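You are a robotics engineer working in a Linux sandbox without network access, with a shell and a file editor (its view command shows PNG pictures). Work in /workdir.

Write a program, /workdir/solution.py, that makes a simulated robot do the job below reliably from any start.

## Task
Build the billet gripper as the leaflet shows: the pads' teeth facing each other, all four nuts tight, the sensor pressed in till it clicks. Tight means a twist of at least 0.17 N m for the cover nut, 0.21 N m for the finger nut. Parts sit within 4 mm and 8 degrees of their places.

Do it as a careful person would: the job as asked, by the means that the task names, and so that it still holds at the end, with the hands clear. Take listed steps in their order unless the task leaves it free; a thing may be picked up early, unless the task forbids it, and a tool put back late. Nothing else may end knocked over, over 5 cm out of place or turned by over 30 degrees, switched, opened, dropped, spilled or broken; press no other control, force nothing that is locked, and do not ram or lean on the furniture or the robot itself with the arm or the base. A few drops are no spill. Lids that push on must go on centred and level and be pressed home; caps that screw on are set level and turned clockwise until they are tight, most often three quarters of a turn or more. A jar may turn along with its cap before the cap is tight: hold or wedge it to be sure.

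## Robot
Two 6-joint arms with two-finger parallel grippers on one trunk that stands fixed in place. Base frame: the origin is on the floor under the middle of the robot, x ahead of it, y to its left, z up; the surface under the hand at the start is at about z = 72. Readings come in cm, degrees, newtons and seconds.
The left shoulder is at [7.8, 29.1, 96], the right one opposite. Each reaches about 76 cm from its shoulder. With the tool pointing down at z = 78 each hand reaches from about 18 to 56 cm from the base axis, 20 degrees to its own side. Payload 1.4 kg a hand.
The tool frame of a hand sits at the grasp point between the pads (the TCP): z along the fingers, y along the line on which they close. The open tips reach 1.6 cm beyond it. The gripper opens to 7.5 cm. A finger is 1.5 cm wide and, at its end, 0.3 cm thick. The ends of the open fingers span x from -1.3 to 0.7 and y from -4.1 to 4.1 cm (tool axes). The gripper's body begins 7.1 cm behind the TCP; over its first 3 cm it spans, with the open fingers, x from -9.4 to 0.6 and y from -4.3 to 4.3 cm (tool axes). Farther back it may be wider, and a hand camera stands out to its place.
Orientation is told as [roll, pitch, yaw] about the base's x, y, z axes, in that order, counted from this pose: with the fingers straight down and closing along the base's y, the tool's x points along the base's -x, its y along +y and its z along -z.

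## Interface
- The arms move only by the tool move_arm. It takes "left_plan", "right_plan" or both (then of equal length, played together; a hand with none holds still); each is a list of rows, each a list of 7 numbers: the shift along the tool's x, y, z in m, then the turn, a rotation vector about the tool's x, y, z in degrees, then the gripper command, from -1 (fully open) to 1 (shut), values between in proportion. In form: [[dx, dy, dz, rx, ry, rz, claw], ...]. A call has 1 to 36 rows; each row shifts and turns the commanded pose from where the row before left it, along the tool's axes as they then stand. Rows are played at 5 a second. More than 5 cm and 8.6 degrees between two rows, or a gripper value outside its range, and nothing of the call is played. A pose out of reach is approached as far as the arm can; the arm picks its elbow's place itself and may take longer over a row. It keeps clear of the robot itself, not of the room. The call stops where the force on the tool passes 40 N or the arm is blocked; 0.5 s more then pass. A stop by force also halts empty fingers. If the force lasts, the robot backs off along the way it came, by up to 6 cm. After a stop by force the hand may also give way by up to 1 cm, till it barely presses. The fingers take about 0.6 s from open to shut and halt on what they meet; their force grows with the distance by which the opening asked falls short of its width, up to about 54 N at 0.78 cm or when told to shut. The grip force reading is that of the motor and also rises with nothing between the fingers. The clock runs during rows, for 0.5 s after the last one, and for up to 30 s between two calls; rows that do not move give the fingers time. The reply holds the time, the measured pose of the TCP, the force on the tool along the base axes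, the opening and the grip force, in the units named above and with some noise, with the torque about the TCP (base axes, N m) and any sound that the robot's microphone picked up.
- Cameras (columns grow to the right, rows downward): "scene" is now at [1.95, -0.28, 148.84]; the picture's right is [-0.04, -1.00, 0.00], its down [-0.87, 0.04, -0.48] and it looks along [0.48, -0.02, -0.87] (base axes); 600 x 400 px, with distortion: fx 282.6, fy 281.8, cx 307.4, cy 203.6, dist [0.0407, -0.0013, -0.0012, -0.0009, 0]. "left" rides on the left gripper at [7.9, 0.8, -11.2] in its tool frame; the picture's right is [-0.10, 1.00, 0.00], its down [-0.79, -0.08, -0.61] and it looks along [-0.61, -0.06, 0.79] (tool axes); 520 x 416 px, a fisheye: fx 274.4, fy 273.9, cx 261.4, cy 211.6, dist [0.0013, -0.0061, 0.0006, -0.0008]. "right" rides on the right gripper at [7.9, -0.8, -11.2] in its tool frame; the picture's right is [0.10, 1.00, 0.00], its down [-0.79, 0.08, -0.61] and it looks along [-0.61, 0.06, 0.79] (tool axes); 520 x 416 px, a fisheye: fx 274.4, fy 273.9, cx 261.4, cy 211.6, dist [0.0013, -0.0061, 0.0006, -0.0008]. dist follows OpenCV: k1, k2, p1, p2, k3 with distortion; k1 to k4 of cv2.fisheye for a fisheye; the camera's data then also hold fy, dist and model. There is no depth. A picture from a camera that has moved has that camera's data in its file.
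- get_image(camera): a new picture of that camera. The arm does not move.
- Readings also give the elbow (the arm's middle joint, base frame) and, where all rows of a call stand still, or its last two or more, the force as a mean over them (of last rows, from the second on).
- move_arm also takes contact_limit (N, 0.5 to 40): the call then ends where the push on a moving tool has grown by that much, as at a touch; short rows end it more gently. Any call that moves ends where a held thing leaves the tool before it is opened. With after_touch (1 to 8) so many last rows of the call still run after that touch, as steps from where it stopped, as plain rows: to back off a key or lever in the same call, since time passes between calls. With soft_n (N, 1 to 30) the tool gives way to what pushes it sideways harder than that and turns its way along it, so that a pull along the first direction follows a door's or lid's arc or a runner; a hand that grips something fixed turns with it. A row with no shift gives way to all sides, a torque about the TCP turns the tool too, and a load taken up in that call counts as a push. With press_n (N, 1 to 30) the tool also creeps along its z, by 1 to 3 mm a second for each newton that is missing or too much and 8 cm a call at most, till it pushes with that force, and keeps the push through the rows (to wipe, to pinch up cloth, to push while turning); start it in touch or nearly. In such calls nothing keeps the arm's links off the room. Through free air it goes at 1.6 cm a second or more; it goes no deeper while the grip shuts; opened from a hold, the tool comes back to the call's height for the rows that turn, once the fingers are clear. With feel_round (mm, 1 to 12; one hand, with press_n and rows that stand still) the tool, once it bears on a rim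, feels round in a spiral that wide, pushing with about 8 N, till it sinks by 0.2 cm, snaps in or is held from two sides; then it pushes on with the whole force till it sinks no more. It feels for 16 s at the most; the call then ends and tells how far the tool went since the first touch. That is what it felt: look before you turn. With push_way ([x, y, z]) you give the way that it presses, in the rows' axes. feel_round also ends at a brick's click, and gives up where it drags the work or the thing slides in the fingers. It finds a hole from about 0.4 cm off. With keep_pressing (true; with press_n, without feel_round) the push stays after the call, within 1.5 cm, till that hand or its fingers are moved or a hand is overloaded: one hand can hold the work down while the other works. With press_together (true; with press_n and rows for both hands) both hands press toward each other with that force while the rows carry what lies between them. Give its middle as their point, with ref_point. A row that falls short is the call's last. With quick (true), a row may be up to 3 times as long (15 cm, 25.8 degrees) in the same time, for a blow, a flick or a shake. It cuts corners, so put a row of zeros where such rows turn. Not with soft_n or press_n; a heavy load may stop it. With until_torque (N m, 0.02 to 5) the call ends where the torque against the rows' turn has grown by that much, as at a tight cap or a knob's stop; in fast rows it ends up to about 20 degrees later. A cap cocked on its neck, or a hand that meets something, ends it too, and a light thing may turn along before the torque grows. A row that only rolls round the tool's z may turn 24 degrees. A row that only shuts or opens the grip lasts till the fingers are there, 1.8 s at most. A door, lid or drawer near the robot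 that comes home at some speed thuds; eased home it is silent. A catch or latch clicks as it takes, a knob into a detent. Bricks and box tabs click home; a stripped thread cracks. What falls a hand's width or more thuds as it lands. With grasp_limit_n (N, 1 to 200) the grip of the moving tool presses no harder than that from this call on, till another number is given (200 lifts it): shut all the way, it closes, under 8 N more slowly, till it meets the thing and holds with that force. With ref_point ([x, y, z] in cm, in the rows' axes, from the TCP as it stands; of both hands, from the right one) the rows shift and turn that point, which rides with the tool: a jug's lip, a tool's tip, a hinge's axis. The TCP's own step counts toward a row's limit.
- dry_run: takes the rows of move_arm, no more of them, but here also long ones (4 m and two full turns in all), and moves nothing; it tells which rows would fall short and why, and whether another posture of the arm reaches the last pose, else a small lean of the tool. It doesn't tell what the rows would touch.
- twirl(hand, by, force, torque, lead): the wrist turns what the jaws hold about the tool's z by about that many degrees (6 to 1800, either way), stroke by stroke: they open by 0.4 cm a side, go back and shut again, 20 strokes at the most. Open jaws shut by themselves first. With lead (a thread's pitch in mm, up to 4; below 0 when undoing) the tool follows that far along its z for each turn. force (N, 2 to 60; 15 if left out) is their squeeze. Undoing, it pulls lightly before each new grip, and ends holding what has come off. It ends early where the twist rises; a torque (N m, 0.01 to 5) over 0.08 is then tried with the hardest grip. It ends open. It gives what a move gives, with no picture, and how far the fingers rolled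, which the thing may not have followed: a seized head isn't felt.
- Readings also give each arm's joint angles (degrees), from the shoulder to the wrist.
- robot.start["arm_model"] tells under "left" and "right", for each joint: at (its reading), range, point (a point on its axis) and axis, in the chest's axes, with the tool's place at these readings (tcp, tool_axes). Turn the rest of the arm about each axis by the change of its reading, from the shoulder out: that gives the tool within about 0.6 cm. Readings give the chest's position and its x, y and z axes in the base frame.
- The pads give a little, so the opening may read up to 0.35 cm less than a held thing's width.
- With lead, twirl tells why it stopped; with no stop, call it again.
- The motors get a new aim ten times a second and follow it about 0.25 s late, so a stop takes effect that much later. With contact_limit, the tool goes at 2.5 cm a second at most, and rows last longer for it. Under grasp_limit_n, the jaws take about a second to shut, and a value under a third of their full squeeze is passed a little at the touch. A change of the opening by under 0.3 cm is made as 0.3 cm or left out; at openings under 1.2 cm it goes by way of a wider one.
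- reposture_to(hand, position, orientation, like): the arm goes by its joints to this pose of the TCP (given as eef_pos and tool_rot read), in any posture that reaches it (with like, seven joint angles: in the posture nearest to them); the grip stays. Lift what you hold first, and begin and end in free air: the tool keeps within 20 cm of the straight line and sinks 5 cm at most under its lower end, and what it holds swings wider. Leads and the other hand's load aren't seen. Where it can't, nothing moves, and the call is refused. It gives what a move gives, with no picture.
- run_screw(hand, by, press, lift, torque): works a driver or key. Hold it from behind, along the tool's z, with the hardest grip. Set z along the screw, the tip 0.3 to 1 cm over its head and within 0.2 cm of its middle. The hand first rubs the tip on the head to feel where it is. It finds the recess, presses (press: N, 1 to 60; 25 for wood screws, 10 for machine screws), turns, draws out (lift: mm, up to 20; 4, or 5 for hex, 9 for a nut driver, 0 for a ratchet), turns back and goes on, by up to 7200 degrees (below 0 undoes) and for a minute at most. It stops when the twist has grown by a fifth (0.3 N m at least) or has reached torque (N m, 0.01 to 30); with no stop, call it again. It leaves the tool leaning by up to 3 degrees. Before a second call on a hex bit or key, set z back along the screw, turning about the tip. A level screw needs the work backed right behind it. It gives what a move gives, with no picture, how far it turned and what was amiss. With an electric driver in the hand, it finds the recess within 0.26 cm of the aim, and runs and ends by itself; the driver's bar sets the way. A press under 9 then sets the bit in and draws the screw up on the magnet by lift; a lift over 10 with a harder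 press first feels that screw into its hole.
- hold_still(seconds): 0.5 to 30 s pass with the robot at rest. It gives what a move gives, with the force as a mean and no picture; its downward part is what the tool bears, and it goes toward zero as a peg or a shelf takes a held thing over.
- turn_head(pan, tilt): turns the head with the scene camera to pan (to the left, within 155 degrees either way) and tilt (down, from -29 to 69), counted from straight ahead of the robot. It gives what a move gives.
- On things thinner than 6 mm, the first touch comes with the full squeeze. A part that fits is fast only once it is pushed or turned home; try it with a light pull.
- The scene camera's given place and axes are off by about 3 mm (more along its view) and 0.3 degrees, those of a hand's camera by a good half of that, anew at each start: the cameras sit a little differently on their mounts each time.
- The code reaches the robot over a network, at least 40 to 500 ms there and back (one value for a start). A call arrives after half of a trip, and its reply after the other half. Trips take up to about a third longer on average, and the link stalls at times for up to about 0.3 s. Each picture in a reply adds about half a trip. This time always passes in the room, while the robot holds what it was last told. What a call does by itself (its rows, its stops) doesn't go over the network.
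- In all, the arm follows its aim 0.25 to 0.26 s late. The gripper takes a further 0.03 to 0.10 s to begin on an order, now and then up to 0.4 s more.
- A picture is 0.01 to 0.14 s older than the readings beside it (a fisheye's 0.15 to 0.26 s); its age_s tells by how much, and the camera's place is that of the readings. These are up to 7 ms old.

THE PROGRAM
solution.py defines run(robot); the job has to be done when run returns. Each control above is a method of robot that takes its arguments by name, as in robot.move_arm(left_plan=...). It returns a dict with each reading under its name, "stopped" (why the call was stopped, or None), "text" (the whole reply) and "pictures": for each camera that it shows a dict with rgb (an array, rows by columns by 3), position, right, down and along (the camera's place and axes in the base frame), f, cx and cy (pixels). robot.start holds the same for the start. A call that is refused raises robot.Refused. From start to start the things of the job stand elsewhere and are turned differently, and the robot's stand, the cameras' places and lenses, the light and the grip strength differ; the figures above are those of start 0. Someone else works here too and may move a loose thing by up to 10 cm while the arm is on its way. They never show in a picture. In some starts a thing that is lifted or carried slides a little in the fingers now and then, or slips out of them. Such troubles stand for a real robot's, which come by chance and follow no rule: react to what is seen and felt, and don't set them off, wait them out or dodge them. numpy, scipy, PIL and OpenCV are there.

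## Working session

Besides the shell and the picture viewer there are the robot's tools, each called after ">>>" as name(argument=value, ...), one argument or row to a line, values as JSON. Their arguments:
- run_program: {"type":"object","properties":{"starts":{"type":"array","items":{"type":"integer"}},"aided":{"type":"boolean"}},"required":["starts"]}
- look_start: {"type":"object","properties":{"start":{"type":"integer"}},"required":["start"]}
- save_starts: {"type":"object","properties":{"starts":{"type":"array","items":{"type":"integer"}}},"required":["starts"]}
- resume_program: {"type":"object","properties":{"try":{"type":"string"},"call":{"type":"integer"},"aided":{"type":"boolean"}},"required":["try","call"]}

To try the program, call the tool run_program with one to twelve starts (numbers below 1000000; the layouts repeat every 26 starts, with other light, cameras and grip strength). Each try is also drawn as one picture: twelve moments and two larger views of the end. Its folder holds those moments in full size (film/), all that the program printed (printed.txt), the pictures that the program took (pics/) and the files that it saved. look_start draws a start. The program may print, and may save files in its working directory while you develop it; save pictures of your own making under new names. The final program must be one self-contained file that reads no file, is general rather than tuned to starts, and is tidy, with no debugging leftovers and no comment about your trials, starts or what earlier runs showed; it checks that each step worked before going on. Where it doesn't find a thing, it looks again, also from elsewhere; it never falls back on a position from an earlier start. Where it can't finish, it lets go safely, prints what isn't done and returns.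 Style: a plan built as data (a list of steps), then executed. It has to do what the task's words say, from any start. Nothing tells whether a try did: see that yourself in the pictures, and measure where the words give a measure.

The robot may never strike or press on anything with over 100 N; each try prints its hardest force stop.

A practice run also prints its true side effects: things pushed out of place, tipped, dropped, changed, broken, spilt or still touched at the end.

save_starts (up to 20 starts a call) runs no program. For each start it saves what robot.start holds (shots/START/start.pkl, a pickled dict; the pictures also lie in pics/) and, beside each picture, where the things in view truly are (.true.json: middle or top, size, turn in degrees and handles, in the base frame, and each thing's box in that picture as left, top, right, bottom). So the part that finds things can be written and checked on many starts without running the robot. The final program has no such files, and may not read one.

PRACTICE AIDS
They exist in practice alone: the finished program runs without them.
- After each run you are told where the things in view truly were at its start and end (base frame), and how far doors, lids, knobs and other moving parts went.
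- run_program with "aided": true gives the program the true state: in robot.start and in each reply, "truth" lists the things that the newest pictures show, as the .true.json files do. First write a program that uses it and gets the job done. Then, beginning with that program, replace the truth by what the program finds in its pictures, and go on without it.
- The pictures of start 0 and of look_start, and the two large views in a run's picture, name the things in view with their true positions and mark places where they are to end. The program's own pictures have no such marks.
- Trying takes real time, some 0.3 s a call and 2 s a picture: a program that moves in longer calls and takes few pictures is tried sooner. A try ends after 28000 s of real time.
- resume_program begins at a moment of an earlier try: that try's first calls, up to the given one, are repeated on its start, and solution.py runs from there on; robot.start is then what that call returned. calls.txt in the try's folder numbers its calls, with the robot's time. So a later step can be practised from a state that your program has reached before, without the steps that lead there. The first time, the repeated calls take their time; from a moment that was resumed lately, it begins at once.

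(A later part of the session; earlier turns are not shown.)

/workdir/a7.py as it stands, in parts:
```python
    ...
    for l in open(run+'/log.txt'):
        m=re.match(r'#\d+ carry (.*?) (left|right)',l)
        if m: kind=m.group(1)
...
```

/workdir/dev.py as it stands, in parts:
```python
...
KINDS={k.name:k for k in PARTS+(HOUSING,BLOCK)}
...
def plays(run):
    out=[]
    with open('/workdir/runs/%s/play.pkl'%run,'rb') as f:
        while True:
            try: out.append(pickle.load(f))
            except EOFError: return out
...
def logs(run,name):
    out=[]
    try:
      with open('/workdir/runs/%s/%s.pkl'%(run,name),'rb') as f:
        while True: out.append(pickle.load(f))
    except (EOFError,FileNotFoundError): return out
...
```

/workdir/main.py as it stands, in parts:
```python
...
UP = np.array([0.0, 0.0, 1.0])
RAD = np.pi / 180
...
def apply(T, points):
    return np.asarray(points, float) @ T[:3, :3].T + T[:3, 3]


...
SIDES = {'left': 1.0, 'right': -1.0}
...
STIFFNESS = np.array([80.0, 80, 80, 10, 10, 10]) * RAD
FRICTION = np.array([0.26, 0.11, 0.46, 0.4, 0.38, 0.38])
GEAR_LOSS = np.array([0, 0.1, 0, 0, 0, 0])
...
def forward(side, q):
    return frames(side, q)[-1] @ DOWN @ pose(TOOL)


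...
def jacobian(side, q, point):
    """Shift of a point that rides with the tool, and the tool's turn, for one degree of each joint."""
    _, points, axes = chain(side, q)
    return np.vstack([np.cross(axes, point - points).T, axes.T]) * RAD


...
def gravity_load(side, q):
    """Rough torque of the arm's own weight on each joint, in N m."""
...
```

```bash
cd /workdir/runs; awk '/Done: right slider/{p=1} /Done: cover/{exit} p' 045_start8/log.txt | cut -c1-170 | sed -E 's/tap (\[[^]]*\]) \[[^]]*\] \[[^]]*\]/tap \1/' | head -100; cat ../ed.py
```

```text
Done: right slider.
== saved 3 at call 188 time 357.3 real 192
   TRUE jaw slider [55.8, 10.0, 79.4] 90.0 0
   TRUE jaw slider [55.8, 18.0, 79.4] -90.0 0
#192 carry cover left 14.3 relay Grip(point=(0, 0, 1.2), across=90, width=4.58, cost=6, skew=0, short=0.6) 34.96 35.0
  #196 l sees cover q0.74 n406 blur 0.9 surprise 3.7
#200 pick miss [-0.04 -0.    0.02 -0.04  0.06 -0.  ]
#201 closed 4.51 4.58
   #202 move_arm: ['stopped in row 6 (left hand): the held thing left the tool; the commanded pose is now the measured one']
Trouble: the left hand was stopped: stopped in row 6 (left hand): the held thing left the tool; the commanded pose is now the measured one.
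== saved t204 at call 204 time 387.8 real 204
#212 carry cover left 14.57 relay Grip(point=(0, 0, 1.2), across=90, width=4.58, cost=6, skew=0, short=0.6) 34.95 35.0
#218 pick miss [ 0.01 -0.06  0.01  0.3   0.13 -0.06]
#219 closed 4.51 4.58
#230 carry cover left 3.97 final Grip(point=(0, 0, 0.9), across=0, width=5.6, cost=0.0, skew=0, short=0) 30.13 30.01
#238 pick miss [ 0.04 -0.07 -0.04  0.27  0.19  0.07]
#239 closed 5.57 5.6
#243 hover [-0.13  0.35  4.26  0.31 -0.14  0.48]
#244 watch [True] [-0.13  0.35  4.27  0.34 -0.25  0.45]
#247 watch [True, True] [-0.13  0.43  4.29  0.58 -0.24  0.4 ]
#250 watch [True, True] [-0.1   0.28  3.62  0.33  0.    0.35]
#258 tap [0. 0.] [ 0.31 -0.09  2.98  0.07 -1.26 -0.16]
#265 tap [-0.05  0.05] [ 0.41 -0.03  2.98  0.24 -1.35  0.16]
#268 tap [ 0.01 -0.1 ] [ 0.95 -0.24  3.69 -0.54 -3.13 -0.01]
#272 tap [0.07 0.1 ] [ 0.33 -0.01  3.04  0.28 -1.45 -0.31]
#278 tap [-0.14 -0.02] [ 0.41 -0.28  3.02 -0.25 -1.58 -0.27]
#285 tap [ 0.13 -0.08] [ 0.27 -0.22  3.04 -0.11 -1.38 -0.35]
#292 tap [-0.04  0.17] [ 1.72 -0.34  4.42 -0.26 -5.23 -0.14]
#298 tap [-0.09 -0.16] [ 0.62 -0.42  3.67 -0.62 -2.61 -0.42]
#303 tap [0.19 0.07] [ 1.25 -0.21  4.34  0.3  -4.03 -0.24]
#307 tap [-0.19  0.08] [ 0.42  0.01  3.67  0.67 -1.52 -0.1 ]
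#311 tap [ 0.09 -0.2 ] [ 0.56 -0.32  3.64 -0.02 -2.08 -0.24]
#318 tap [0.07 0.22] [ 0.55  0.09  3.66  1.21 -2.14 -0.13]
#325 tap [-0.21 -0.12] [ 0.58 -0.4   3.61 -0.32 -2.03 -0.03]
#331 tap [ 0.25 -0.05] [ 1.04 -0.25  4.36  0.22 -3.48 -0.01]
#334 hover [-0.28 -0.1   4.22  0.07 -0.1  -0.26]
  #335 l sees cover(held) q0.20 n247 blur 0.5 surprise 3.0
  #335 l sees cover(held) q0.74 n244 blur 5.0 surprise 6.3
#335 watch [True] [-0.3  -0.13  3.6  -0.59  0.23 -0.15]
#338 watch [True, True] [-0.22  0.03  3.6  -0.37  0.32 -0.06]
#341 watch [True, True] [-0.2   0.03  3.47  0.02  0.23 -0.08]
#347 tap [0. 0.] [ 0.56 -0.15  3.41 -0.2  -1.8  -0.26]
#354 tap [-0.05  0.05] [ 0.5  -0.17  3.   -0.18 -1.72 -0.32]
#361 tap [ 0.01 -0.1 ] [ 0.69 -0.27  3.54 -0.42 -2.23 -0.05]
#366 tap [0.07 0.1 ] [ 0.89 -0.15  3.69 -0.01 -3.07 -0.22]
#373 tap [-0.14 -0.02] [ 0.6  -0.31  3.35  0.03 -1.94 -0.15]
#377 tap [ 0.13 -0.08] [ 1.3  -0.43  3.71 -0.42 -3.73 -0.14]
#382 tap [-0.04  0.17] [ 0.64 -0.05  3.17  0.65 -2.22 -0.12]
#389 tap [-0.09 -0.16] [ 1.09 -0.47  3.72 -0.44 -3.04  0.19]
#396 tap [0.19 0.07] [ 0.52 -0.12  2.99  0.59 -1.48  0.  ]
#401 tap [-0.19  0.08] [ 0.47 -0.08  3.    0.72 -1.66  0.02]
#404 tap [ 0.09 -0.2 ] [ 0.81 -0.43  3.19 -0.23 -2.24  0.01]
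#411 tap [0.07 0.22] [ 0.45  0.02  2.99  1.07 -1.34 -0.45]
#417 tap [-0.21 -0.12] [ 0.32 -0.35  3.05  0.04 -1.07  0.04]
#423 tap [ 0.25 -0.05] [ 1.   -0.25  3.64  0.15 -2.54 -0.14]
#426 hover [ 0.15 -0.3   4.49 -0.23 -0.43 -0.32]
  #427 l sees cover(held) q0.75 n243 blur 0.5 surprise 4.0
#427 watch [True] [ 0.15 -0.32  4.48 -0.75 -0.41 -0.32]
#430 watch [True, True] [ 0.05 -0.16  4.45 -0.52 -0.1  -0.16]
#433 watch [True, True] [ 0.07 -0.12  3.68 -0.39 -0.14  0.05]
#440 tap [0. 0.] [-0.1   0.03  2.25  0.43  0.71 -0.05]
#441 down [ 0.03 -0.05  0.48  0.17 -0.1  -0.01]
#442 down [ 0.08 -0.06 -0.05  0.07 -0.33 -0.03]
def sub(f,a,b,n=1):
    import glob
    f=glob.glob('/workdir/src/%s*'%f)[0] if isinstance(f,int) else f
    s=open(f).read(); assert a in s,(f,a); open(f,'w').write(s.replace(a,b,n))
def between(f,a,z,b):
    import glob
    f=glob.glob('/workdir/src/%s*'%f)[0] if isinstance(f,int) else f
    s=open(f).read(); i=s.index(a); j=s.index(z,i+1) if z else len(s); open(f,'w').write(s[:i]+b+s[j:])
```

```bash
cd /workdir; grep -E "^#(258|265|268|272|292|347|354|440) " runs/045_start8/log.txt | cut -c1-170; cat > a10.py <<'E'
import sys
from dev import *
for p in plays(sys.argv[1]):
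    if int(sys.argv[2])<=p['c']<=int(sys.argv[3]):
        print(p['c'],p['arm'][0],p['n'],'q',p['q1'].round(1),'dc',p['c1']-p['c0'],'dq',p['q1']-p['q0'],'lag',p['c1']-p['q1'])
E
python a10.py 045_start8 243 272; python a10.py 045_start8 428 441
```

```text
#258 tap [0. 0.] [-0.03  0.05 -0.08] [ 0.35 -0.09 -0.16] [ 0.31 -0.09  2.98  0.07 -1.26 -0.16]
#265 tap [-0.05  0.05] [-0.02  0.05  0.15] [ 0.44 -0.04  0.16] [ 0.41 -0.03  2.98  0.24 -1.35  0.16]
#268 tap [ 0.01 -0.1 ] [ 0.02 -0.15  0.  ] [ 0.8  -0.2  -0.01] [ 0.95 -0.24  3.69 -0.54 -3.13 -0.01]
#272 tap [0.07 0.1 ] [ 0.12  0.05 -0.04] [ 0.35 -0.02 -0.31] [ 0.33 -0.01  3.04  0.28 -1.45 -0.31]
#292 tap [-0.04  0.17] [ 0.75 -0.07 -0.06] [ 1.4  -0.27 -0.14] [ 1.72 -0.34  4.42 -0.26 -5.23 -0.14]
#347 tap [0. 0.] [-0.02 -0.03 -0.15] [ 0.47 -0.13 -0.26] [ 0.56 -0.15  3.41 -0.2  -1.8  -0.26]
#354 tap [-0.05  0.05] [ 0.27 -0.1  -0.22] [ 0.52 -0.18 -0.32] [ 0.5  -0.17  3.   -0.18 -1.72 -0.32]
#440 tap [0. 0.] [-0.04  0.04 -0.02] [ 0.15 -0.03 -0.05] [-0.1   0.03  2.25  0.43  0.71 -0.05]
243 l 4 q [ 11.2  60.1  44.7  68.9  58.1 -75.5] dc [  17.99   -3.89  -12.36   33.73  -50.72 -116.47] dq [  17.93   -5.05  -11.4    32.8   -49.38 -116.17] lag [ 0.07 -0.76 -2.71  1.13 -1.02 -0.22]
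245 r 2 q [ 48.9  30.1  95.4   7.1 106.   12.9] dc [104.79  17.29   8.07 -73.78  14.28  13.63] dq [104.9   16.69   7.76 -73.64  14.09  13.61] lag [-0.11  0.63  0.25 -0.11  0.19  0.02]
248 l 2 q [ 11.3  60.9  44.8  68.2  57.8 -75.6] dc [ 0.12  2.36  0.37 -0.89 -0.8  -0.12] dq [ 0.09  0.77  0.26 -0.78 -0.37  0.01] lag [ 0.09  0.79 -2.47  0.88 -1.44 -0.25]
251 l 1 q [ 11.6  61.   44.5  67.   57.3 -75.7] dc [ 0.29  0.    0.   -1.66 -0.33  0.  ] dq [ 0.25  0.13 -0.26 -1.2  -0.42 -0.1 ] lag [ 0.13  0.66 -2.21  0.42 -1.36 -0.16]
252 l 1 q [ 11.6  61.1  44.6  67.6  57.5 -75.8] dc [0.   0.   0.   1.1  1.03 0.  ] dq [-0.03  0.11  0.07  0.54  0.15 -0.15] lag [ 0.15  0.55 -2.28  0.98 -0.48 -0.  ]
253 l 1 q [ 11.6  61.   45.5  66.9  57.6 -75.8] dc [-0.15 -1.48  1.78 -1.24 -0.38  0.01] dq [ 0.08 -0.1   0.85 -0.65  0.08  0.02] lag [-0.08 -0.84 -1.35  0.39 -0.94 -0.  ]
254 l 2 q [ 11.6  59.4  46.6  65.7  57.5 -75.7] dc [ 0.   -1.8   0.   -0.65  0.08  0.02] dq [-0.04 -1.6   1.1  -1.21 -0.04  0.13] lag [-0.04 -1.04 -2.45  0.96 -0.81 -0.12]
255 l 1 q [ 11.5  59.6  46.   66.6  57.5 -75.7] dc [0.   0.   0.   0.47 0.72 0.  ] dq [-0.08  0.18 -0.57  0.9  -0.01 -0.01] lag [ 0.04 -1.22 -1.88  0.52 -0.09 -0.11]
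256 l 1 q [ 11.5  59.6  46.   66.6  57.6 -75.8] dc [0.   0.   0.   0.   0.32 0.  ] dq [ 0.01 -0.05  0.05 -0.03  0.11 -0.06] lag [ 0.03 -1.17 -1.93  0.55  0.12 -0.05]
257 l 1 q [ 11.5  59.5  45.9  66.8  58.  -75.8] dc [0.   0.   0.   0.   0.28 0.  ] dq [-0.   -0.09 -0.1   0.19  0.41 -0.  ] lag [ 0.03 -1.08 -1.84  0.36 -0.01 -0.05]
258 l 7 q [ 11.5  60.9  46.4  65.5  57.8 -75.8] dc [ 0.    3.5   0.   -0.7  -0.83  0.04] dq [ 0.01  1.41  0.45 -1.28 -0.23 -0.05] lag [ 0.02  1.01 -2.29  0.94 -0.6   0.05]
259 l 2 q [ 11.6  59.9  46.4  64.6  57.8 -75.8] dc [ 0.   -3.89  0.   -1.24 -0.24 -0.04] dq [ 0.02 -0.98  0.02 -0.83 -0.04 -0.03] lag [-0.   -1.89 -2.31  0.53 -0.8   0.03]
260 l 1 q [ 11.6  59.   46.6  65.8  57.8 -75.8] dc [0.   0.   0.   1.74 0.54 0.44] dq [-0.   -0.89  0.19  1.12  0.02  0.03] lag [-0.   -1.01 -2.5   1.15 -0.29  0.44]
261 l 1 q [ 11.6  58.9  46.6  66.3  57.9 -75.4] dc [0.   0.   0.   0.54 0.26 0.17] dq [ 0.01 -0.1   0.01  0.56  0.11  0.42] lag [-0.01 -0.9  -2.51  1.13 -0.14  0.19]
262 l 1 q [ 11.5  58.7  46.4  65.3  57.9 -75.4] dc [ 0.    0.    0.   -1.87  0.2   0.  ] dq [-0.03 -0.17 -0.25 -1.03 -0.    0.  ] lag [ 0.02 -0.73 -2.26  0.29  0.06  0.19]
263 l 1 q [ 11.6  58.9  46.2  65.8  58.2 -75.4] dc [0.   0.   0.   1.13 0.16 0.  ] dq [ 0.08  0.19 -0.21  0.53  0.31 -0.05] lag [-0.06 -0.92 -2.06  0.89 -0.08  0.24]
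264 l 1 q [ 11.6  58.8  46.4  66.4  58.2 -75.4] dc [0.   0.   0.   0.82 0.   0.  ] dq [-0.06 -0.12  0.27  0.53 -0.04  0.02] lag [-0.   -0.8  -2.32  1.18 -0.05  0.22]
265 l 8 q [ 11.5  60.9  46.3  65.3  58.1 -75.5] dc [ 0.    3.62  0.   -1.55 -0.78 -0.23] dq [-0.05  2.12 -0.17 -1.01 -0.1  -0.03] lag [ 0.04  0.71 -2.16  0.64 -0.72  0.03]
266 l 2 q [ 11.6  59.4  46.6  64.5  58.1 -75.4] dc [ 0.   -3.58  0.   -0.95 -0.11 -0.02] dq [ 0.06 -1.53  0.3  -0.86  0.03  0.07] lag [-0.01 -1.34 -2.45  0.55 -0.86 -0.06]
267 l 1 q [ 11.6  58.7  47.1  65.6  57.7 -75.5] dc [ 0.    0.    0.    1.54 -0.62  0.  ] dq [ 0.07 -0.71  0.54  1.08 -0.4  -0.09] lag [-0.08 -0.63 -3.    1.01 -1.09  0.02]
268 l 8 q [ 11.4  59.8  47.1  63.9  57.6 -75.7] dc [ 0.    3.27  0.   -1.4   0.24 -0.03] dq [-0.21  1.15 -0.04 -1.71 -0.09 -0.19] lag [ 0.13  1.49 -2.95  1.32 -0.76  0.18]
269 l 2 q [ 11.5  59.1  45.8  63.6  57.6 -75.7] dc [ 0.   -4.23  0.   -1.75 -0.09 -0.19] dq [ 0.06 -0.73 -1.24 -0.29  0.   -0.05] lag [ 0.07 -2.01 -1.72 -0.14 -0.85  0.03]
270 l 1 q [ 11.6  58.1  46.4  65.8  57.9 -75.8] dc [0.   0.   0.   3.12 0.88 0.  ] dq [ 0.08 -0.96  0.53  2.23  0.29 -0.09] lag [-0.02 -1.04 -2.25  0.76 -0.26  0.13]
271 l 1 q [ 11.5  58.1  45.2  67.1  58.2 -75.7] dc [0.   0.   0.   0.53 0.53 0.  ] dq [-0.08 -0.02 -1.16  1.35  0.28  0.08] lag [ 0.06 -1.03 -1.09 -0.07 -0.01  0.05]
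272 l 11 q [ 11.5  60.8  46.5  65.5  58.1 -76. ] dc [ 0.    5.16  0.   -0.38 -0.81 -0.07] dq [ 0.01  2.65  1.29 -1.64 -0.06 -0.28] lag [ 0.05  1.49 -2.38  1.2  -0.76  0.26]
428 r 2 q [ 48.1  29.   96.1   7.2 105.4  12.5] dc [104.31  16.5    9.01 -73.77  13.41  13.25] dq [104.47  15.73   8.65 -73.41  13.24  13.35] lag [-0.18  0.81  0.34 -0.37  0.17 -0.12]
431 l 2 q [ 11.9  60.8  43.3  69.1  58.1 -75.4] dc [ 0.63 -1.31  2.37 -2.29  1.07  0.44] dq [ 0.3  -0.17  1.93 -1.96  0.14  0.28] lag [ 0.04 -1.07 -0.46  0.01 -0.    0.11]
434 l 1 q [ 11.9  60.7  43.8  68.4  58.1 -75.4] dc [-0.04  0.14 -0.04 -0.27 -0.83 -0.1 ] dq [ 0.03 -0.07  0.5  -0.7  -0.04 -0.  ] lag [-0.03 -0.86 -1.    0.44 -0.8   0.01]
435 l 1 q [ 11.9  60.8  43.5  69.2  58.1 -75.5] dc [0.   0.   0.   0.21 0.69 0.  ] dq [-0.05  0.08 -0.3   0.78 -0.02 -0.08] lag [ 0.02 -0.94 -0.7  -0.14 -0.08  0.1 ]
436 l 1 q [ 11.8  60.9  43.3  68.2  58.1 -75.6] dc [ 0.    0.    0.   -0.77  0.4   0.  ] dq [-0.03  0.06 -0.18 -0.97  0.04 -0.04] lag [ 0.04 -1.   -0.52  0.07  0.28  0.13]
437 l 1 q [ 11.9  60.6  43.8  68.2  58.7 -75.4] dc [0.   0.   0.   0.78 0.35 0.  ] dq [ 0.09 -0.24  0.44  0.03  0.57  0.13] lag [-0.05 -0.76 -0.96  0.82  0.07  0.01]
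438 l 1 q [ 11.9  60.7  43.   69.8  58.7 -75.4] dc [0.   0.   0.   0.42 0.   0.  ] dq [ 0.03  0.09 -0.73  1.52  0.01 -0.01] lag [-0.07 -0.85 -0.23 -0.27  0.06  0.01]
439 l 1 q [ 11.9  60.9  42.9  69.4  58.9 -75.5] dc [ 0.    0.    0.   -0.85  0.1   0.  ] dq [-0.01  0.17 -0.17 -0.35  0.19 -0.08] lag [-0.06 -1.02 -0.06 -0.77 -0.02  0.09]
440 l 6 q [ 12.   62.2  43.8  68.4  58.8 -75.5] dc [ 0.    2.87  0.    0.51 -0.78 -0.08] dq [ 0.02  1.36  0.91 -1.05 -0.08 -0.01] lag [-0.08  0.5  -0.96  0.78 -0.72  0.02]
441 l 5 q [ 11.9  61.8  48.6  63.   58.7 -75.4] dc [-0.11 -2.28  5.47 -6.23 -0.44 -0.04] dq [-0.02 -0.49  4.86 -5.4  -0.07  0.08] lag [-0.18 -1.29 -0.36 -0.05 -1.09 -0.1 ]
```

```bash
cd /workdir; sed -n 236,244p runs/045_start8/calls.txt | tr '\n' ';'; echo; sed -n 423,427p runs/045_start8/calls.txt | tr '\n' ';'; echo; python a10.py 045_start8 231 243; python a10.py 045_start8 332 341;  python a10.py 045_start8 423 427
cat > a11.py <<'E'
import sys,glob
from dev import *
rows=[]
for d in sorted(glob.glob('runs/04[15]_*')):
    d=d[5:]
    for f in logs(d,'follow'):
        if not f['by'].startswith('travel') or f['k'].get('wait',0)<2: continue
        side=SIDES[f['arm']]; q=f['q']; load=np.zeros(6)
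        if f['load']: load=jacobian(side,q,apply(forward(side,q),f['com']))[:3].T@(-UP*KINDS[f['load']].weight)/(100*RAD*STIFFNESS)
        band=FRICTION+GEAR_LOSS*np.abs(gravity_load(side,q)/STIFFNESS+load)
        r=f['cmd']-q+load; ex=r-np.clip(r,-band,band)
        rows.append(np.abs(ex).max())
        if np.abs(ex).max()>0.7: print(d,f['c'],f['arm'],f['by'],f['load'],'q',q.round(0),'ex',ex.round(1))
rows=np.array(rows); print(len(rows),np.percentile(rows,[50,75,90,95,99]))
E
python a11.py | tail -50
```

```text
236 444.1 s move_arm;237 445.3 s move_arm;238 446.5 s move_arm;239 447.8 s move_arm;240 450.0 s move_arm;241 450.2 s get_image;242 458.5 s move_arm;243 460.7 s move_arm;244 460.9 s get_image;
423 731.9 s move_arm;424 737.9 s move_arm;425 738.9 s reposture_to;426 741.2 s move_arm;427 741.5 s get_image;
231 l 3 q [ -6.6  65.3  56.1  36.2 107.   40.4] dc [  1.62   2.98   6.41 -13.08  12.94  19.02] dq [  1.56   2.53   6.44 -12.81  12.66  19.12] lag [ 0.17  1.5  -1.    0.71  0.81  0.37]
233 l 1 q [ -6.6  66.   55.6  36.  107.2  40.5] dc [ 0.    0.    0.   -1.35  0.2   0.  ] dq [ 0.    0.68 -0.56 -0.18  0.25  0.06] lag [ 0.17  0.82 -0.44 -0.45  0.77  0.3 ]
235 l 2 q [ -6.6  67.9  56.2  33.4 107.8  40.7] dc [ 0.04  2.4   0.36 -1.89  0.35  0.5 ] dq [ 0.05  1.98  0.62 -2.65  0.58  0.19] lag [ 0.16  1.24 -0.7   0.31  0.54  0.61]
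236 l 1 q [ -6.6  68.   56.2  33.3 107.6  40.7] dc [ 0.    0.    0.    0.   -1.34  0.  ] dq [ 0.01  0.02  0.02 -0.03 -0.14  0.02] lag [ 0.15  1.22 -0.73  0.33 -0.67  0.59]
237 l 1 q [ -6.6  67.9  56.3  33.3 107.7  40.7] dc [ 0.    0.    0.    0.   -0.38  0.  ] dq [ 0.02 -0.02  0.07 -0.04  0.01  0.02] lag [ 0.13  1.25 -0.8   0.38 -1.06  0.57]
238 l 1 q [ -6.6  68.   56.2  33.4 107.5  40.8] dc [ 0.    0.    0.    0.   -0.31  0.  ] dq [-0.02  0.04 -0.1   0.1  -0.11  0.09] lag [ 0.14  1.21 -0.7   0.28 -1.27  0.48]
239 l 0 q [ -6.6  68.1  56.1  33.5 107.4  40.7] dc [0. 0. 0. 0. 0. 0.] dq [ 0.01  0.09 -0.11  0.07 -0.1  -0.05] lag [ 0.13  1.12 -0.59  0.2  -1.17  0.54]
240 l 3 q [ -6.7  65.1  56.1  36.  107.5  40.7] dc [-0.25 -5.97 -1.16  2.57  1.55 -0.53] dq [-0.14 -2.93  0.    2.57  0.07 -0.07] lag [ 0.01 -1.92 -1.75  0.2   0.31  0.07]
243 l 4 q [ 11.2  60.1  44.7  68.9  58.1 -75.5] dc [  17.99   -3.89  -12.36   33.73  -50.72 -116.47] dq [  17.93   -5.05  -11.4    32.8   -49.38 -116.17] lag [ 0.07 -0.76 -2.71  1.13 -1.02 -0.22]
332 r 2 q [-56.   14.2  86.5  80.8  92.   -0.5] dc [-105.02  -17.58   -8.38   74.22  -14.56  -13.68] dq [-104.87  -16.25   -9.36   74.13  -14.17  -13.47] lag [-0.21 -1.13  0.7   0.35 -0.38 -0.24]
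334 l 4 q [ 11.4  60.4  44.4  69.1  57.7 -75.8] dc [-0.51  0.08 -3.29  5.47 -1.41 -0.47] dq [-0.33  0.76 -1.49  4.17 -0.85 -0.33] lag [-0.32  1.22 -3.57  1.77 -1.25 -0.18]
336 r 2 q [ 48.6  29.5  97.5   5.3 105.9  12.8] dc [104.54  15.88  11.59 -75.84  13.88  13.28] dq [104.64  15.16  11.2  -75.59  13.8   13.27] lag [-0.11  0.74  0.37 -0.25  0.09 -0.01]
339 l 2 q [ 11.8  60.5  44.4  68.9  58.  -75.8] dc [ 0.78 -0.55  1.18 -1.    1.22  0.58] dq [ 0.45 -0.02  0.21 -0.33  0.44  0.14] lag [ 0.07  0.56 -2.38  0.99 -0.37  0.33]
423 l 9 q [ 11.8  60.5  44.2  66.3  58.9 -75.6] dc [ 0.    4.22  0.   -1.15 -0.91  0.19] dq [-0.1   2.53 -1.48 -0.24 -0.47 -0.06] lag [-0.06  0.67 -0.36 -0.22 -0.3   0.03]
424 r 2 q [-56.5  13.2  87.5  80.7  92.   -1. ] dc [-104.77  -17.19  -10.65   76.13  -14.37  -13.51] dq [-105.02  -16.78  -10.58   75.73  -13.88  -13.63] lag [ 0.2  -0.12 -0.26  0.51 -0.39  0.19]
426 l 4 q [ 11.6  60.9  41.3  70.9  58.  -75.8] dc [-0.49 -0.15 -3.38  5.3  -1.56 -0.18] dq [-0.27  0.42 -2.82  4.55 -0.87 -0.17] lag [-0.35  0.09 -0.85  0.56 -1.   -0.  ]
045_start7 41 right travel/calibrate None q [23. 68. 29. 83. 80. 95.] ex [ 0.   0.  -1.6  1.   0.   0.1]
045_start7 47 right travel/pick None q [ 17.  69.  56.  17.  71. -18.] ex [ 0.   0.7 -0.7  0.   0.   0. ]
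045_start7 858 right travel/pick None q [ 18.  73.  45.  28.  73. -20.] ex [ 0.   0.7 -1.   0.5  0.   0. ]
045_start7 886 right travel/pick None q [ 18.  74.  44.  29.  73. -19.] ex [ 0.   0.1 -1.1  0.2  0.   0. ]
045_start7 898 right travel/pick None q [ 17.  70.  54.  17.  71. -18.] ex [ 0.   0.   0.9 -0.8  0.  -0.1]
045_start7 910 right travel/pick None q [ 17.  70.  54.  18.  71. -18.] ex [ 0.   0.   0.4 -0.8  0.  -0. ]
045_start7 1001 right travel/inspect None q [21. 61. 33. 68. 91.  4.] ex [ 0.  -1.1  1.7 -0.7  0.   0. ]
045_start7 1003 right travel/pick None q [ 18.  69.  55.  16.  73. -16.] ex [ 0.   0.   0.9 -0.7  0.   0. ]
045_start7 1077 right travel/inspect None q [21. 62. 33. 68. 91.  4.] ex [ 0.1  0.  -0.7  0.4  0.   0.3]
045_start7 1125 right travel/inspect None q [21. 62. 34. 67. 91.  4.] ex [ 0.1  0.  -2.   1.6  0.1  0.1]
045_start7 1127 right travel/pick None q [ 15.  74.  46.  24.  65. -26.] ex [ 0.   0.8 -1.6  0.7 -0.1  0. ]
045_start7 1129 right travel/inspect None q [20. 61. 35. 68. 91.  3.] ex [ 0.2  0.  -2.4  1.5  0.1  0.3]
045_start7 1143 right travel/pick None q [ 17.  71.  52.  17.  73. -16.] ex [ 0.   0.3 -0.8  0.3 -0.2  0. ]
045_start7 1185 right travel/inspect None q [20. 73. 33. 47. 91.  3.] ex [ 0.   0.2 -0.9  0.4  0.   0.4]
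045_start7 1210 right travel/inspect None q [20. 74. 32. 47. 91.  3.] ex [ 0.   0.2 -1.2  0.6  0.2  0.3]
045_start7 1212 right travel/pick None q [ 17.  72.  51.  18.  76. -13.] ex [ 0.   0.  -0.7 -0.2 -0.  -0. ]
045_start7 1234 right travel/inspect None q [20. 74. 30. 48. 91.  3.] ex [ 0.   0.3 -1.5  1.   0.   0. ]
045_start7 1236 right travel/pick None q [ 17.  72.  52.  16.  77. -12.] ex [ 0.  0. -1.  0.  0.  0.]
045_start7 1249 right travel/inspect None q [20. 74. 30. 48. 91.  3.] ex [ 0.   0.2 -1.   0.4  0.   0.2]
045_start7 1251 right travel/pick None q [ 18.  72.  52.  16.  78. -11.] ex [ 0.   0.1 -1.   0.3  0.   0. ]
045_start7 1263 right travel/inspect None q [20. 75. 29. 48. 91.  3.] ex [ 0.   1.5 -3.1  2.1  0.1  0.2]
045_start7 1265 right travel/pick None q [ 18.  72.  52.  16.  79. -10.] ex [ 0.   0.  -1.1  0.   0.  -0. ]
045_start7 1276 right travel/inspect None q [ 16.  60.  51.  43.  79. -18.] ex [ 0.   0.  -0.6  1.2  0.  -0.2]
045_start7 1287 right travel/inspect None q [ 16.  60.  51.  43.  79. -18.] ex [-0.1  0.  -0.7  0.8  0.  -0.2]
045_start7 1302 right travel/inspect None q [ 16.  60.  51.  44.  79. -18.] ex [-0.1  0.  -0.8  1.   0.  -0.2]
045_start7 1321 right travel/pick None q [ 15.  71.  54.  12.  66. -20.] ex [ 0.   0.7 -0.8  0.2 -0.2  0. ]
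045_start7 1333 right travel/set_down pad q [ 52.  35. 131. -31. 100.  10.] ex [ 0.   0.   0.  -0.8  0.   0. ]
045_start8 28 right travel/calibrate None q [42. 41. 82. 16. 91.  2.] ex [ 0.   0.   0.7 -0.8  0.   0. ]
045_start8 40 right travel/calibrate None q [ 18.  59.  50.  51.  45. -62.] ex [ 0.   0.  -0.1  0.3 -0.3 -0.7]
045_start8 46 right travel/pick None q [ 27.  77.  46.   4. 102.   8.] ex [ 0.   0.   1.1 -0.9  0.   0. ]
045_start8 59 right travel/set_down cover nut q [ 53.  44. 117. -34.  86.  -3.] ex [ 0.2  0.   0.3 -0.9  0.   0. ]
045_start8 157 left travel/inspect None q [38. 61. 51. 28. 86. -1.] ex [ 0.   0.   0.8 -0.5  0.   0. ]
045_start8 243 left travel/line_up cover q [ 11.  60.  45.  69.  58. -76.] ex [ 0.   0.  -1.7  1.   0.   0. ]
045_start8 334 left travel/line_up cover q [ 11.  60.  44.  69.  58. -76.] ex [-0.1  1.  -2.6  1.6 -0.   0. ]
045_start8 859 right travel/call_witness None q [ 29.  51.  55.  38.  55. -38.] ex [ 0.  -0.2  1.1 -0.6  0.  -0. ]
045_start8 1112 left travel/come_down None q [ 27.  56.  51.  59. 119.  64.] ex [ 0.   0.   0.7 -0.6  0.2  0. ]
045_start8 1280 left travel/line_up pad q [ 30.  27. 114.   1. 108.  23.] ex [-0.1 -0.7  0.3 -1.1  0.4  0. ]
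045_start9 12 left travel/calibrate None q [ 30.  59.  46.  57. 100.  29.] ex [ 0.   0.   1.2 -0.8  0.   0. ]
045_start9 20 left travel/calibrate None q [ 21.  61.  31.  76.  76. -57.] ex [-0.1  0.6 -1.2  0.7 -0.3  0. ]
045_start9 36 right travel/calibrate None q [ 29.  64.  27.  72.  76. -36.] ex [ 0.1  2.1 -5.   2.7  0.2  0. ]
045_start9 39 right travel/calibrate None q [ 52.  56.  53.  55. 128.  69.] ex [ 0.   0.2  1.  -0.1 -0.1  0. ]
045_start9 41 right travel/calibrate None q [ 18.  60.  40.  67.  61. 114.] ex [-0.1  1.   0.   0.  -0.   0. ]
045_start9 80 right travel/inspect None q [23. 66. 35. 48. 87. -3.] ex [ 0.   0.  -1.1  0.1 -0.3  0. ]
045_start9 149 left travel/inspect None q [20. 66. 41. 42. 98. 10.] ex [ 0.   0.4 -1.4  0.7  0.   0. ]
045_start9 151 left travel/pick None q [20. 80. 24. 39. 98.  8.] ex [ 0.   0.3 -0.8  0.   0.   0. ]
045_start9 602 left travel/inspect None q [-5. 61. 43. 55. 95.  5.] ex [ 0.  -0.2  0.8 -0.6 -0.2 -0.1]
045_start9 624 right travel/inspect None q [ 53.  58.  55.  56.  85. -24.] ex [-0.2  0.9 -0.7  0.   0.   0. ]
045_start9 881 left travel/come_down None q [ 41.  57.  52.  42. 131.  52.] ex [-0.  -0.3  1.1 -0.8  0.   0. ]
045_start9 1198 left travel/come_down None q [ 37.  56.  52.  58. 102.  33.] ex [ 0.   0.   0.5 -0.9  0.   0. ]
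1309 [0.26 0.49 0.84 1.22 2.23]
```

```bash
cd /workdir/runs; cat 03[5-9]_*/log.txt 04*/log.txt | grep "^Trouble" | cut -c1-70 | sed -E 's/(left|right) //g; s/row [0-9]+//' | sort | uniq -c | sort -rn; cd ..; sed -n '/^class TopView/,$p' src/3_pictures.py
```

```text
     16 Trouble: the finger nut does not take the thread.
     11 Trouble: the pad stays off to one side.
      7 Trouble: the hand was stopped: stopped in  (hand): the 
      7 Trouble: no free way for the hand.
      5 Trouble: the hand falls short of its goal.
      4 Trouble: the cover nut is not seen in the hand.
      4 Trouble: the cover could not be picked up.
      4 Trouble: no sensor is within reach.
      4 Trouble: no cover is within reach.
      3 Trouble: the pad could not be picked up.
      2 Trouble: the slider does not go in.
      2 Trouble: the hand was stopped on its way: stopped in  (righ
      2 Trouble: the hand was stopped on its way: stopped in  (left
      1 Trouble: there is no place for the cover nut.
      1 Trouble: the hand was stopped: stopped in  (hand): th
      1 Trouble: the hand was stopped on its way: stopped in  (
      1 Trouble: the hand does not get down to its place.
      1 Trouble: the cover nut does not take the thread.
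class TopView:
    """A picture laid flat on the table's plane and sorted into colours, judged against the table's own."""

    def __init__(self, picture, camera, bare=None, centre=None, radius=None):
        self.picture, self.camera = picture, camera
        self.low, high = np.zeros(2, int), EXTENT
        if centre is not None:
            self.low, high = (np.clip(cells(centre) + k * radius / CELL, 0, EXTENT).astype(int) for k in (-1, 1))
        self.window = np.s_[self.low[0]:high[0], self.low[1]:high[1]]
        self.places = places(self.low, high)
        points = apply(inverse(camera), self.places)
        coarse = points[::2, ::2]
        seen = picture.shows(coarse.reshape(-1, 3)).reshape(coarse.shape[:2]).repeat(2, 0).repeat(2, 1)
        self.seen = seen[:points.shape[0], :points.shape[1]].astype(np.float32)
        logs = np.log(picture.read(cv2.GaussianBlur(picture.rgb, (0, 0), 0.7), picture.project(points)) + 4)
        tone = np.stack([logs[..., 0] - logs[..., 1], logs[..., 1] - logs[..., 2], logs.mean(2)], -1)
        self.colours = self.sort(tone - self.table_tone(tone, None if bare is None else bare[self.window]))

    def table_tone(self, tone, bare):
        """The bare table's colour at each place: known from before, or the commonest warm one in the middle."""
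        seen = self.seen > 0
        if bare is not None and (seen & bare).sum() > 200:
            usual = np.median(tone[seen & bare], axis=0)
        else:
            rays = self.places - self.camera[:3, 3]
            middle = rays @ self.camera[:3, 2] > 0.9 * np.linalg.norm(rays, axis=2)
            warm = tone[seen & middle & (tone[..., 0] > -0.08) & (tone[..., 1] > 0.08) & (tone[..., 2] > 3.9)]
            warm = warm[::1 + len(warm) // 600] if len(warm) else tone[0]
            usual = warm[np.argmax((np.abs(warm[:, None] - warm) < [0.03, 0.03, 0.15]).all(2).sum(1))]
        local = usual
        for _ in range(2):
            plain = (seen & (np.abs(tone - local) < [0.06, 0.06, 0.25]).all(2)).astype(np.float32)[..., None]
            sums = cv2.blur(cv2.blur(np.concatenate([tone * plain, plain], 2), (61, 61)), (61, 61))
            local = (sums[..., :3] + 0.02 * usual) / (sums[..., 3:] + 0.02)
        return local

    def sort(self, tone):
        red, warm, light = np.moveaxis(tone, -1, 0)
        neutral = ramp(warm, -0.07, -0.13) * ramp(warm, -0.42, -0.3) * ramp(red, -0.26, -0.18)
        dull = ramp(warm, 0.3, 0.15) * ramp(warm, -0.5, -0.35) * ramp(red, -0.35, -0.2)
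        colours = dict(
            table=ramp(np.abs(red), 0.12, 0.06) * ramp(np.abs(warm), 0.13, 0.07) * ramp(light, 0.35, 0.2)
            * ramp(light, -0.9, -0.6),
            yellow=ramp(warm, 0.15, 0.35) * ramp(0.5 * warm - red, -0.04, 0.04) * ramp(red, -0.15, -0.05),
            orange=ramp(red, 0.1, 0.25) * ramp(red - 0.4 * warm, 0, 0.08),
            green=ramp(red, -0.2, -0.4) * ramp(warm, -0.1, 0.02),
            blue=ramp(warm, -0.3, -0.45),
            grey=neutral * ramp(light, -0.9, -0.65),
            metal=neutral,
            dark=dull * ramp(light, -0.4, -0.7),
            white=ramp(light, 0.15, 0.3) * dull,
            teal=ramp(red, -0.14, -0.2) * ramp(warm, -0.06, -0.12) * ramp(warm, -0.38, -0.3) * ramp(light, -0.3, -0.5))
        return {name: (layer * self.seen).astype(np.float32) for name, layer in colours.items()}

    def shadow(self, points):
        """The cells in which the camera sees these points."""
        eye = self.camera[:3, 3]
        return cells(eye + (points - eye) * ((eye[2] - TABLE) / np.maximum(eye[2] - points[:, 2:], 2))) - self.low

    def cut(self, layer, low, high):
        inner, outer = np.clip(low, 0, layer.shape), np.clip(high, 0, layer.shape)
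        piece = np.zeros(high - low, np.float32)
        if (outer > inner).all():
            (a, b), (c, d) = inner - low, outer - low
            piece[a:c, b:d] = layer[inner[0]:outer[0], inner[1]:outer[1]]
        return piece

    def match(self, kind, T, reach):
        """Shifts a thing over the table to where the colours fit it best."""
        eye = self.camera[:3, 3]
        whole = self.shadow(apply(T, kind.shape.corners()))
        low, high = np.floor(whole.min(0)).astype(int) - 5, np.ceil(whole.max(0)).astype(int) + 6
        if (high - low).max() > 200:
            return Find(-1.0, kind, T)
        names = [None] + list(self.colours)
        paint = np.zeros(high - low, np.uint8)
        for solid in sorted(kind.shape.solids, key=lambda s: -np.linalg.norm(apply(T, s.corners.mean(0)) - eye)):
            for corners, colour in [(solid.corners, solid.colour)] + (solid.marks if T[2, 2] > 0.5 else []):
                fill(paint, self.shadow(apply(T, corners)) - low, 1 + names.index(colour))
        body = (paint > 0).astype(np.uint8)
        rim = cv2.dilate(body, disc(4)) > cv2.dilate(body, disc(1))
        paint[cv2.erode(body, disc(1)) == 0] = 0

        def total(layer, mask):
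            return cv2.matchTemplate(self.cut(layer, low - reach, high + reach), mask.astype(np.float32), cv2.TM_CCORR)

        inside = paint > 1
        hits = sum(total(self.colours[names[k - 1]], paint == k) for k in np.unique(paint[inside]))
        around = 0.6 * total(self.colours[kind.colour], rim) + 0.4 * total(self.seen - self.colours['table'], rim)
        score = hits / (0.6 * total(self.seen, inside) + 0.4 * max(inside.sum(), 1)) \
            - (around + 0.3) / (total(self.seen, rim) + 1)
        near = score >= score.max() - 0.015
        near &= np.hypot(*(np.indices(score.shape).T - np.unravel_index(score.argmax(), score.shape)).T) < 3
        move = (np.argwhere(near).mean(0) - reach) * CELL * (1 - kind.size[2] / 2 / (eye[2] - TABLE))
        return Find(float(score.max()), kind, shift(*move) @ T)

    def seeds(self, kind, allowed, count):
        """Places on the table at which a patch of the thing's colour stands out."""
        width = np.sort(kind.size[:2])[0] / CELL / 3
        layer = self.colours[kind.colour]
        if kind is HOUSING:
            layer = cv2.GaussianBlur(layer, (0, 0), width)
        blob = cv2.GaussianBlur(layer, (0, 0), width) - cv2.GaussianBlur(layer, (0, 0), 3 * width)
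        peaks = (blob >= cv2.dilate(blob, disc(int(2 + kind.size[:2].max())))) & (blob > (0.02 if kind is HOUSING else 0.12))
        spots = np.argwhere(peaks & allowed)
        eye = self.camera[:3, 3]
        nearer = 1 - min(kind.size[2], kind.rests[0][2, 3] + kind.size[2]) * 0.4 / (eye[2] - TABLE)
        return [np.r_[(eye + (self.places[i, j] - eye) * nearer)[:2], TABLE]
                for i, j in spots[np.argsort(-blob[tuple(spots.T)])[:count]]]

    def locate(self, kind, seed, rest):
        """The best pose near a seed, by colour first and by edges then."""
        period, span = kind.period(rest), np.ptp(apply(rest, kind.shape.corners()), axis=0)[:2].max()
        headings = range(0, period, 10 if span > 8 else 15) if period else [0]
        if kind is HOUSING:
            headings = np.arctan2(seed[1], seed[0]) / RAD + np.arange(-80, 81, 10)
        finds = [self.match(kind, pose(seed) @ turn('z', a) @ rest, int(5 + span * 1.5)) for a in headings]
        scores = np.array([find.score for find in finds])
        peaks = np.flatnonzero((scores >= np.roll(scores, 1)) & (scores >= np.roll(scores, -1))
                               & (scores > max(0.15, scores.max() - 0.2)))
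        results = []
        for k in peaks[np.argsort(-scores[peaks])][:4]:
            T = finds[k].pose
            centre = pose(apply(T, kind.middle))
            rough = max((self.match(kind, centre @ turn('z', a) @ inverse(centre) @ T, 3)
                         for a in ((0, -3, 3, -6, 6) if period else (0,))), key=lambda find: find.score)
            level = adjoint(pose(axes=rough.pose[:3, :3].T))
            loose = 0.15 if self.picture.fisheye else 0.02
            fit = self.picture.fit(kind.shape, inverse(self.camera) @ rough.pose,
                                   level @ spread(0.4, 0.4, loose, 5 * loose, 5 * loose, 8) @ level.T,
                                   widths=(4, 2.5, 1.5, 1, 0.7) if self.picture.fisheye else (1, 0.7))
            results.append(Find((rough.score + fit.quality) / 2, kind, self.camera @ fit.pose))
        return results

    def find(self, kinds, allowed=None, handled=()):
        """The things in view, best first, no two in one place. Kinds that were handled may have fallen over."""
        allowed = self.seen > 0 if allowed is None else allowed[self.window]
        finds = [find._replace(score=find.score - 0.02 * k) for kind in kinds
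                 for seed in self.seeds(kind, allowed, 4 + 3 * kind.count)
                 for k, rest in enumerate(kind.rests if kind in handled else kind.rests[:1])
                 for find in self.locate(kind, seed, rest)]
        kept, taken = [], np.zeros(self.seen.shape, np.uint8)
        for find in sorted(finds, key=lambda find: -find.score):
            mask = np.zeros_like(taken)
            for solid in find.kind.shape.solids:
                fill(mask, self.shadow(apply(find.pose, solid.corners)), 1)
            mask &= self.colours[find.kind.colour] > 0.5
            if find.score > 0.3 and (mask & taken).sum() < 0.35 * mask.sum():
                kept.append(find)
                taken |= mask
        return kept
```

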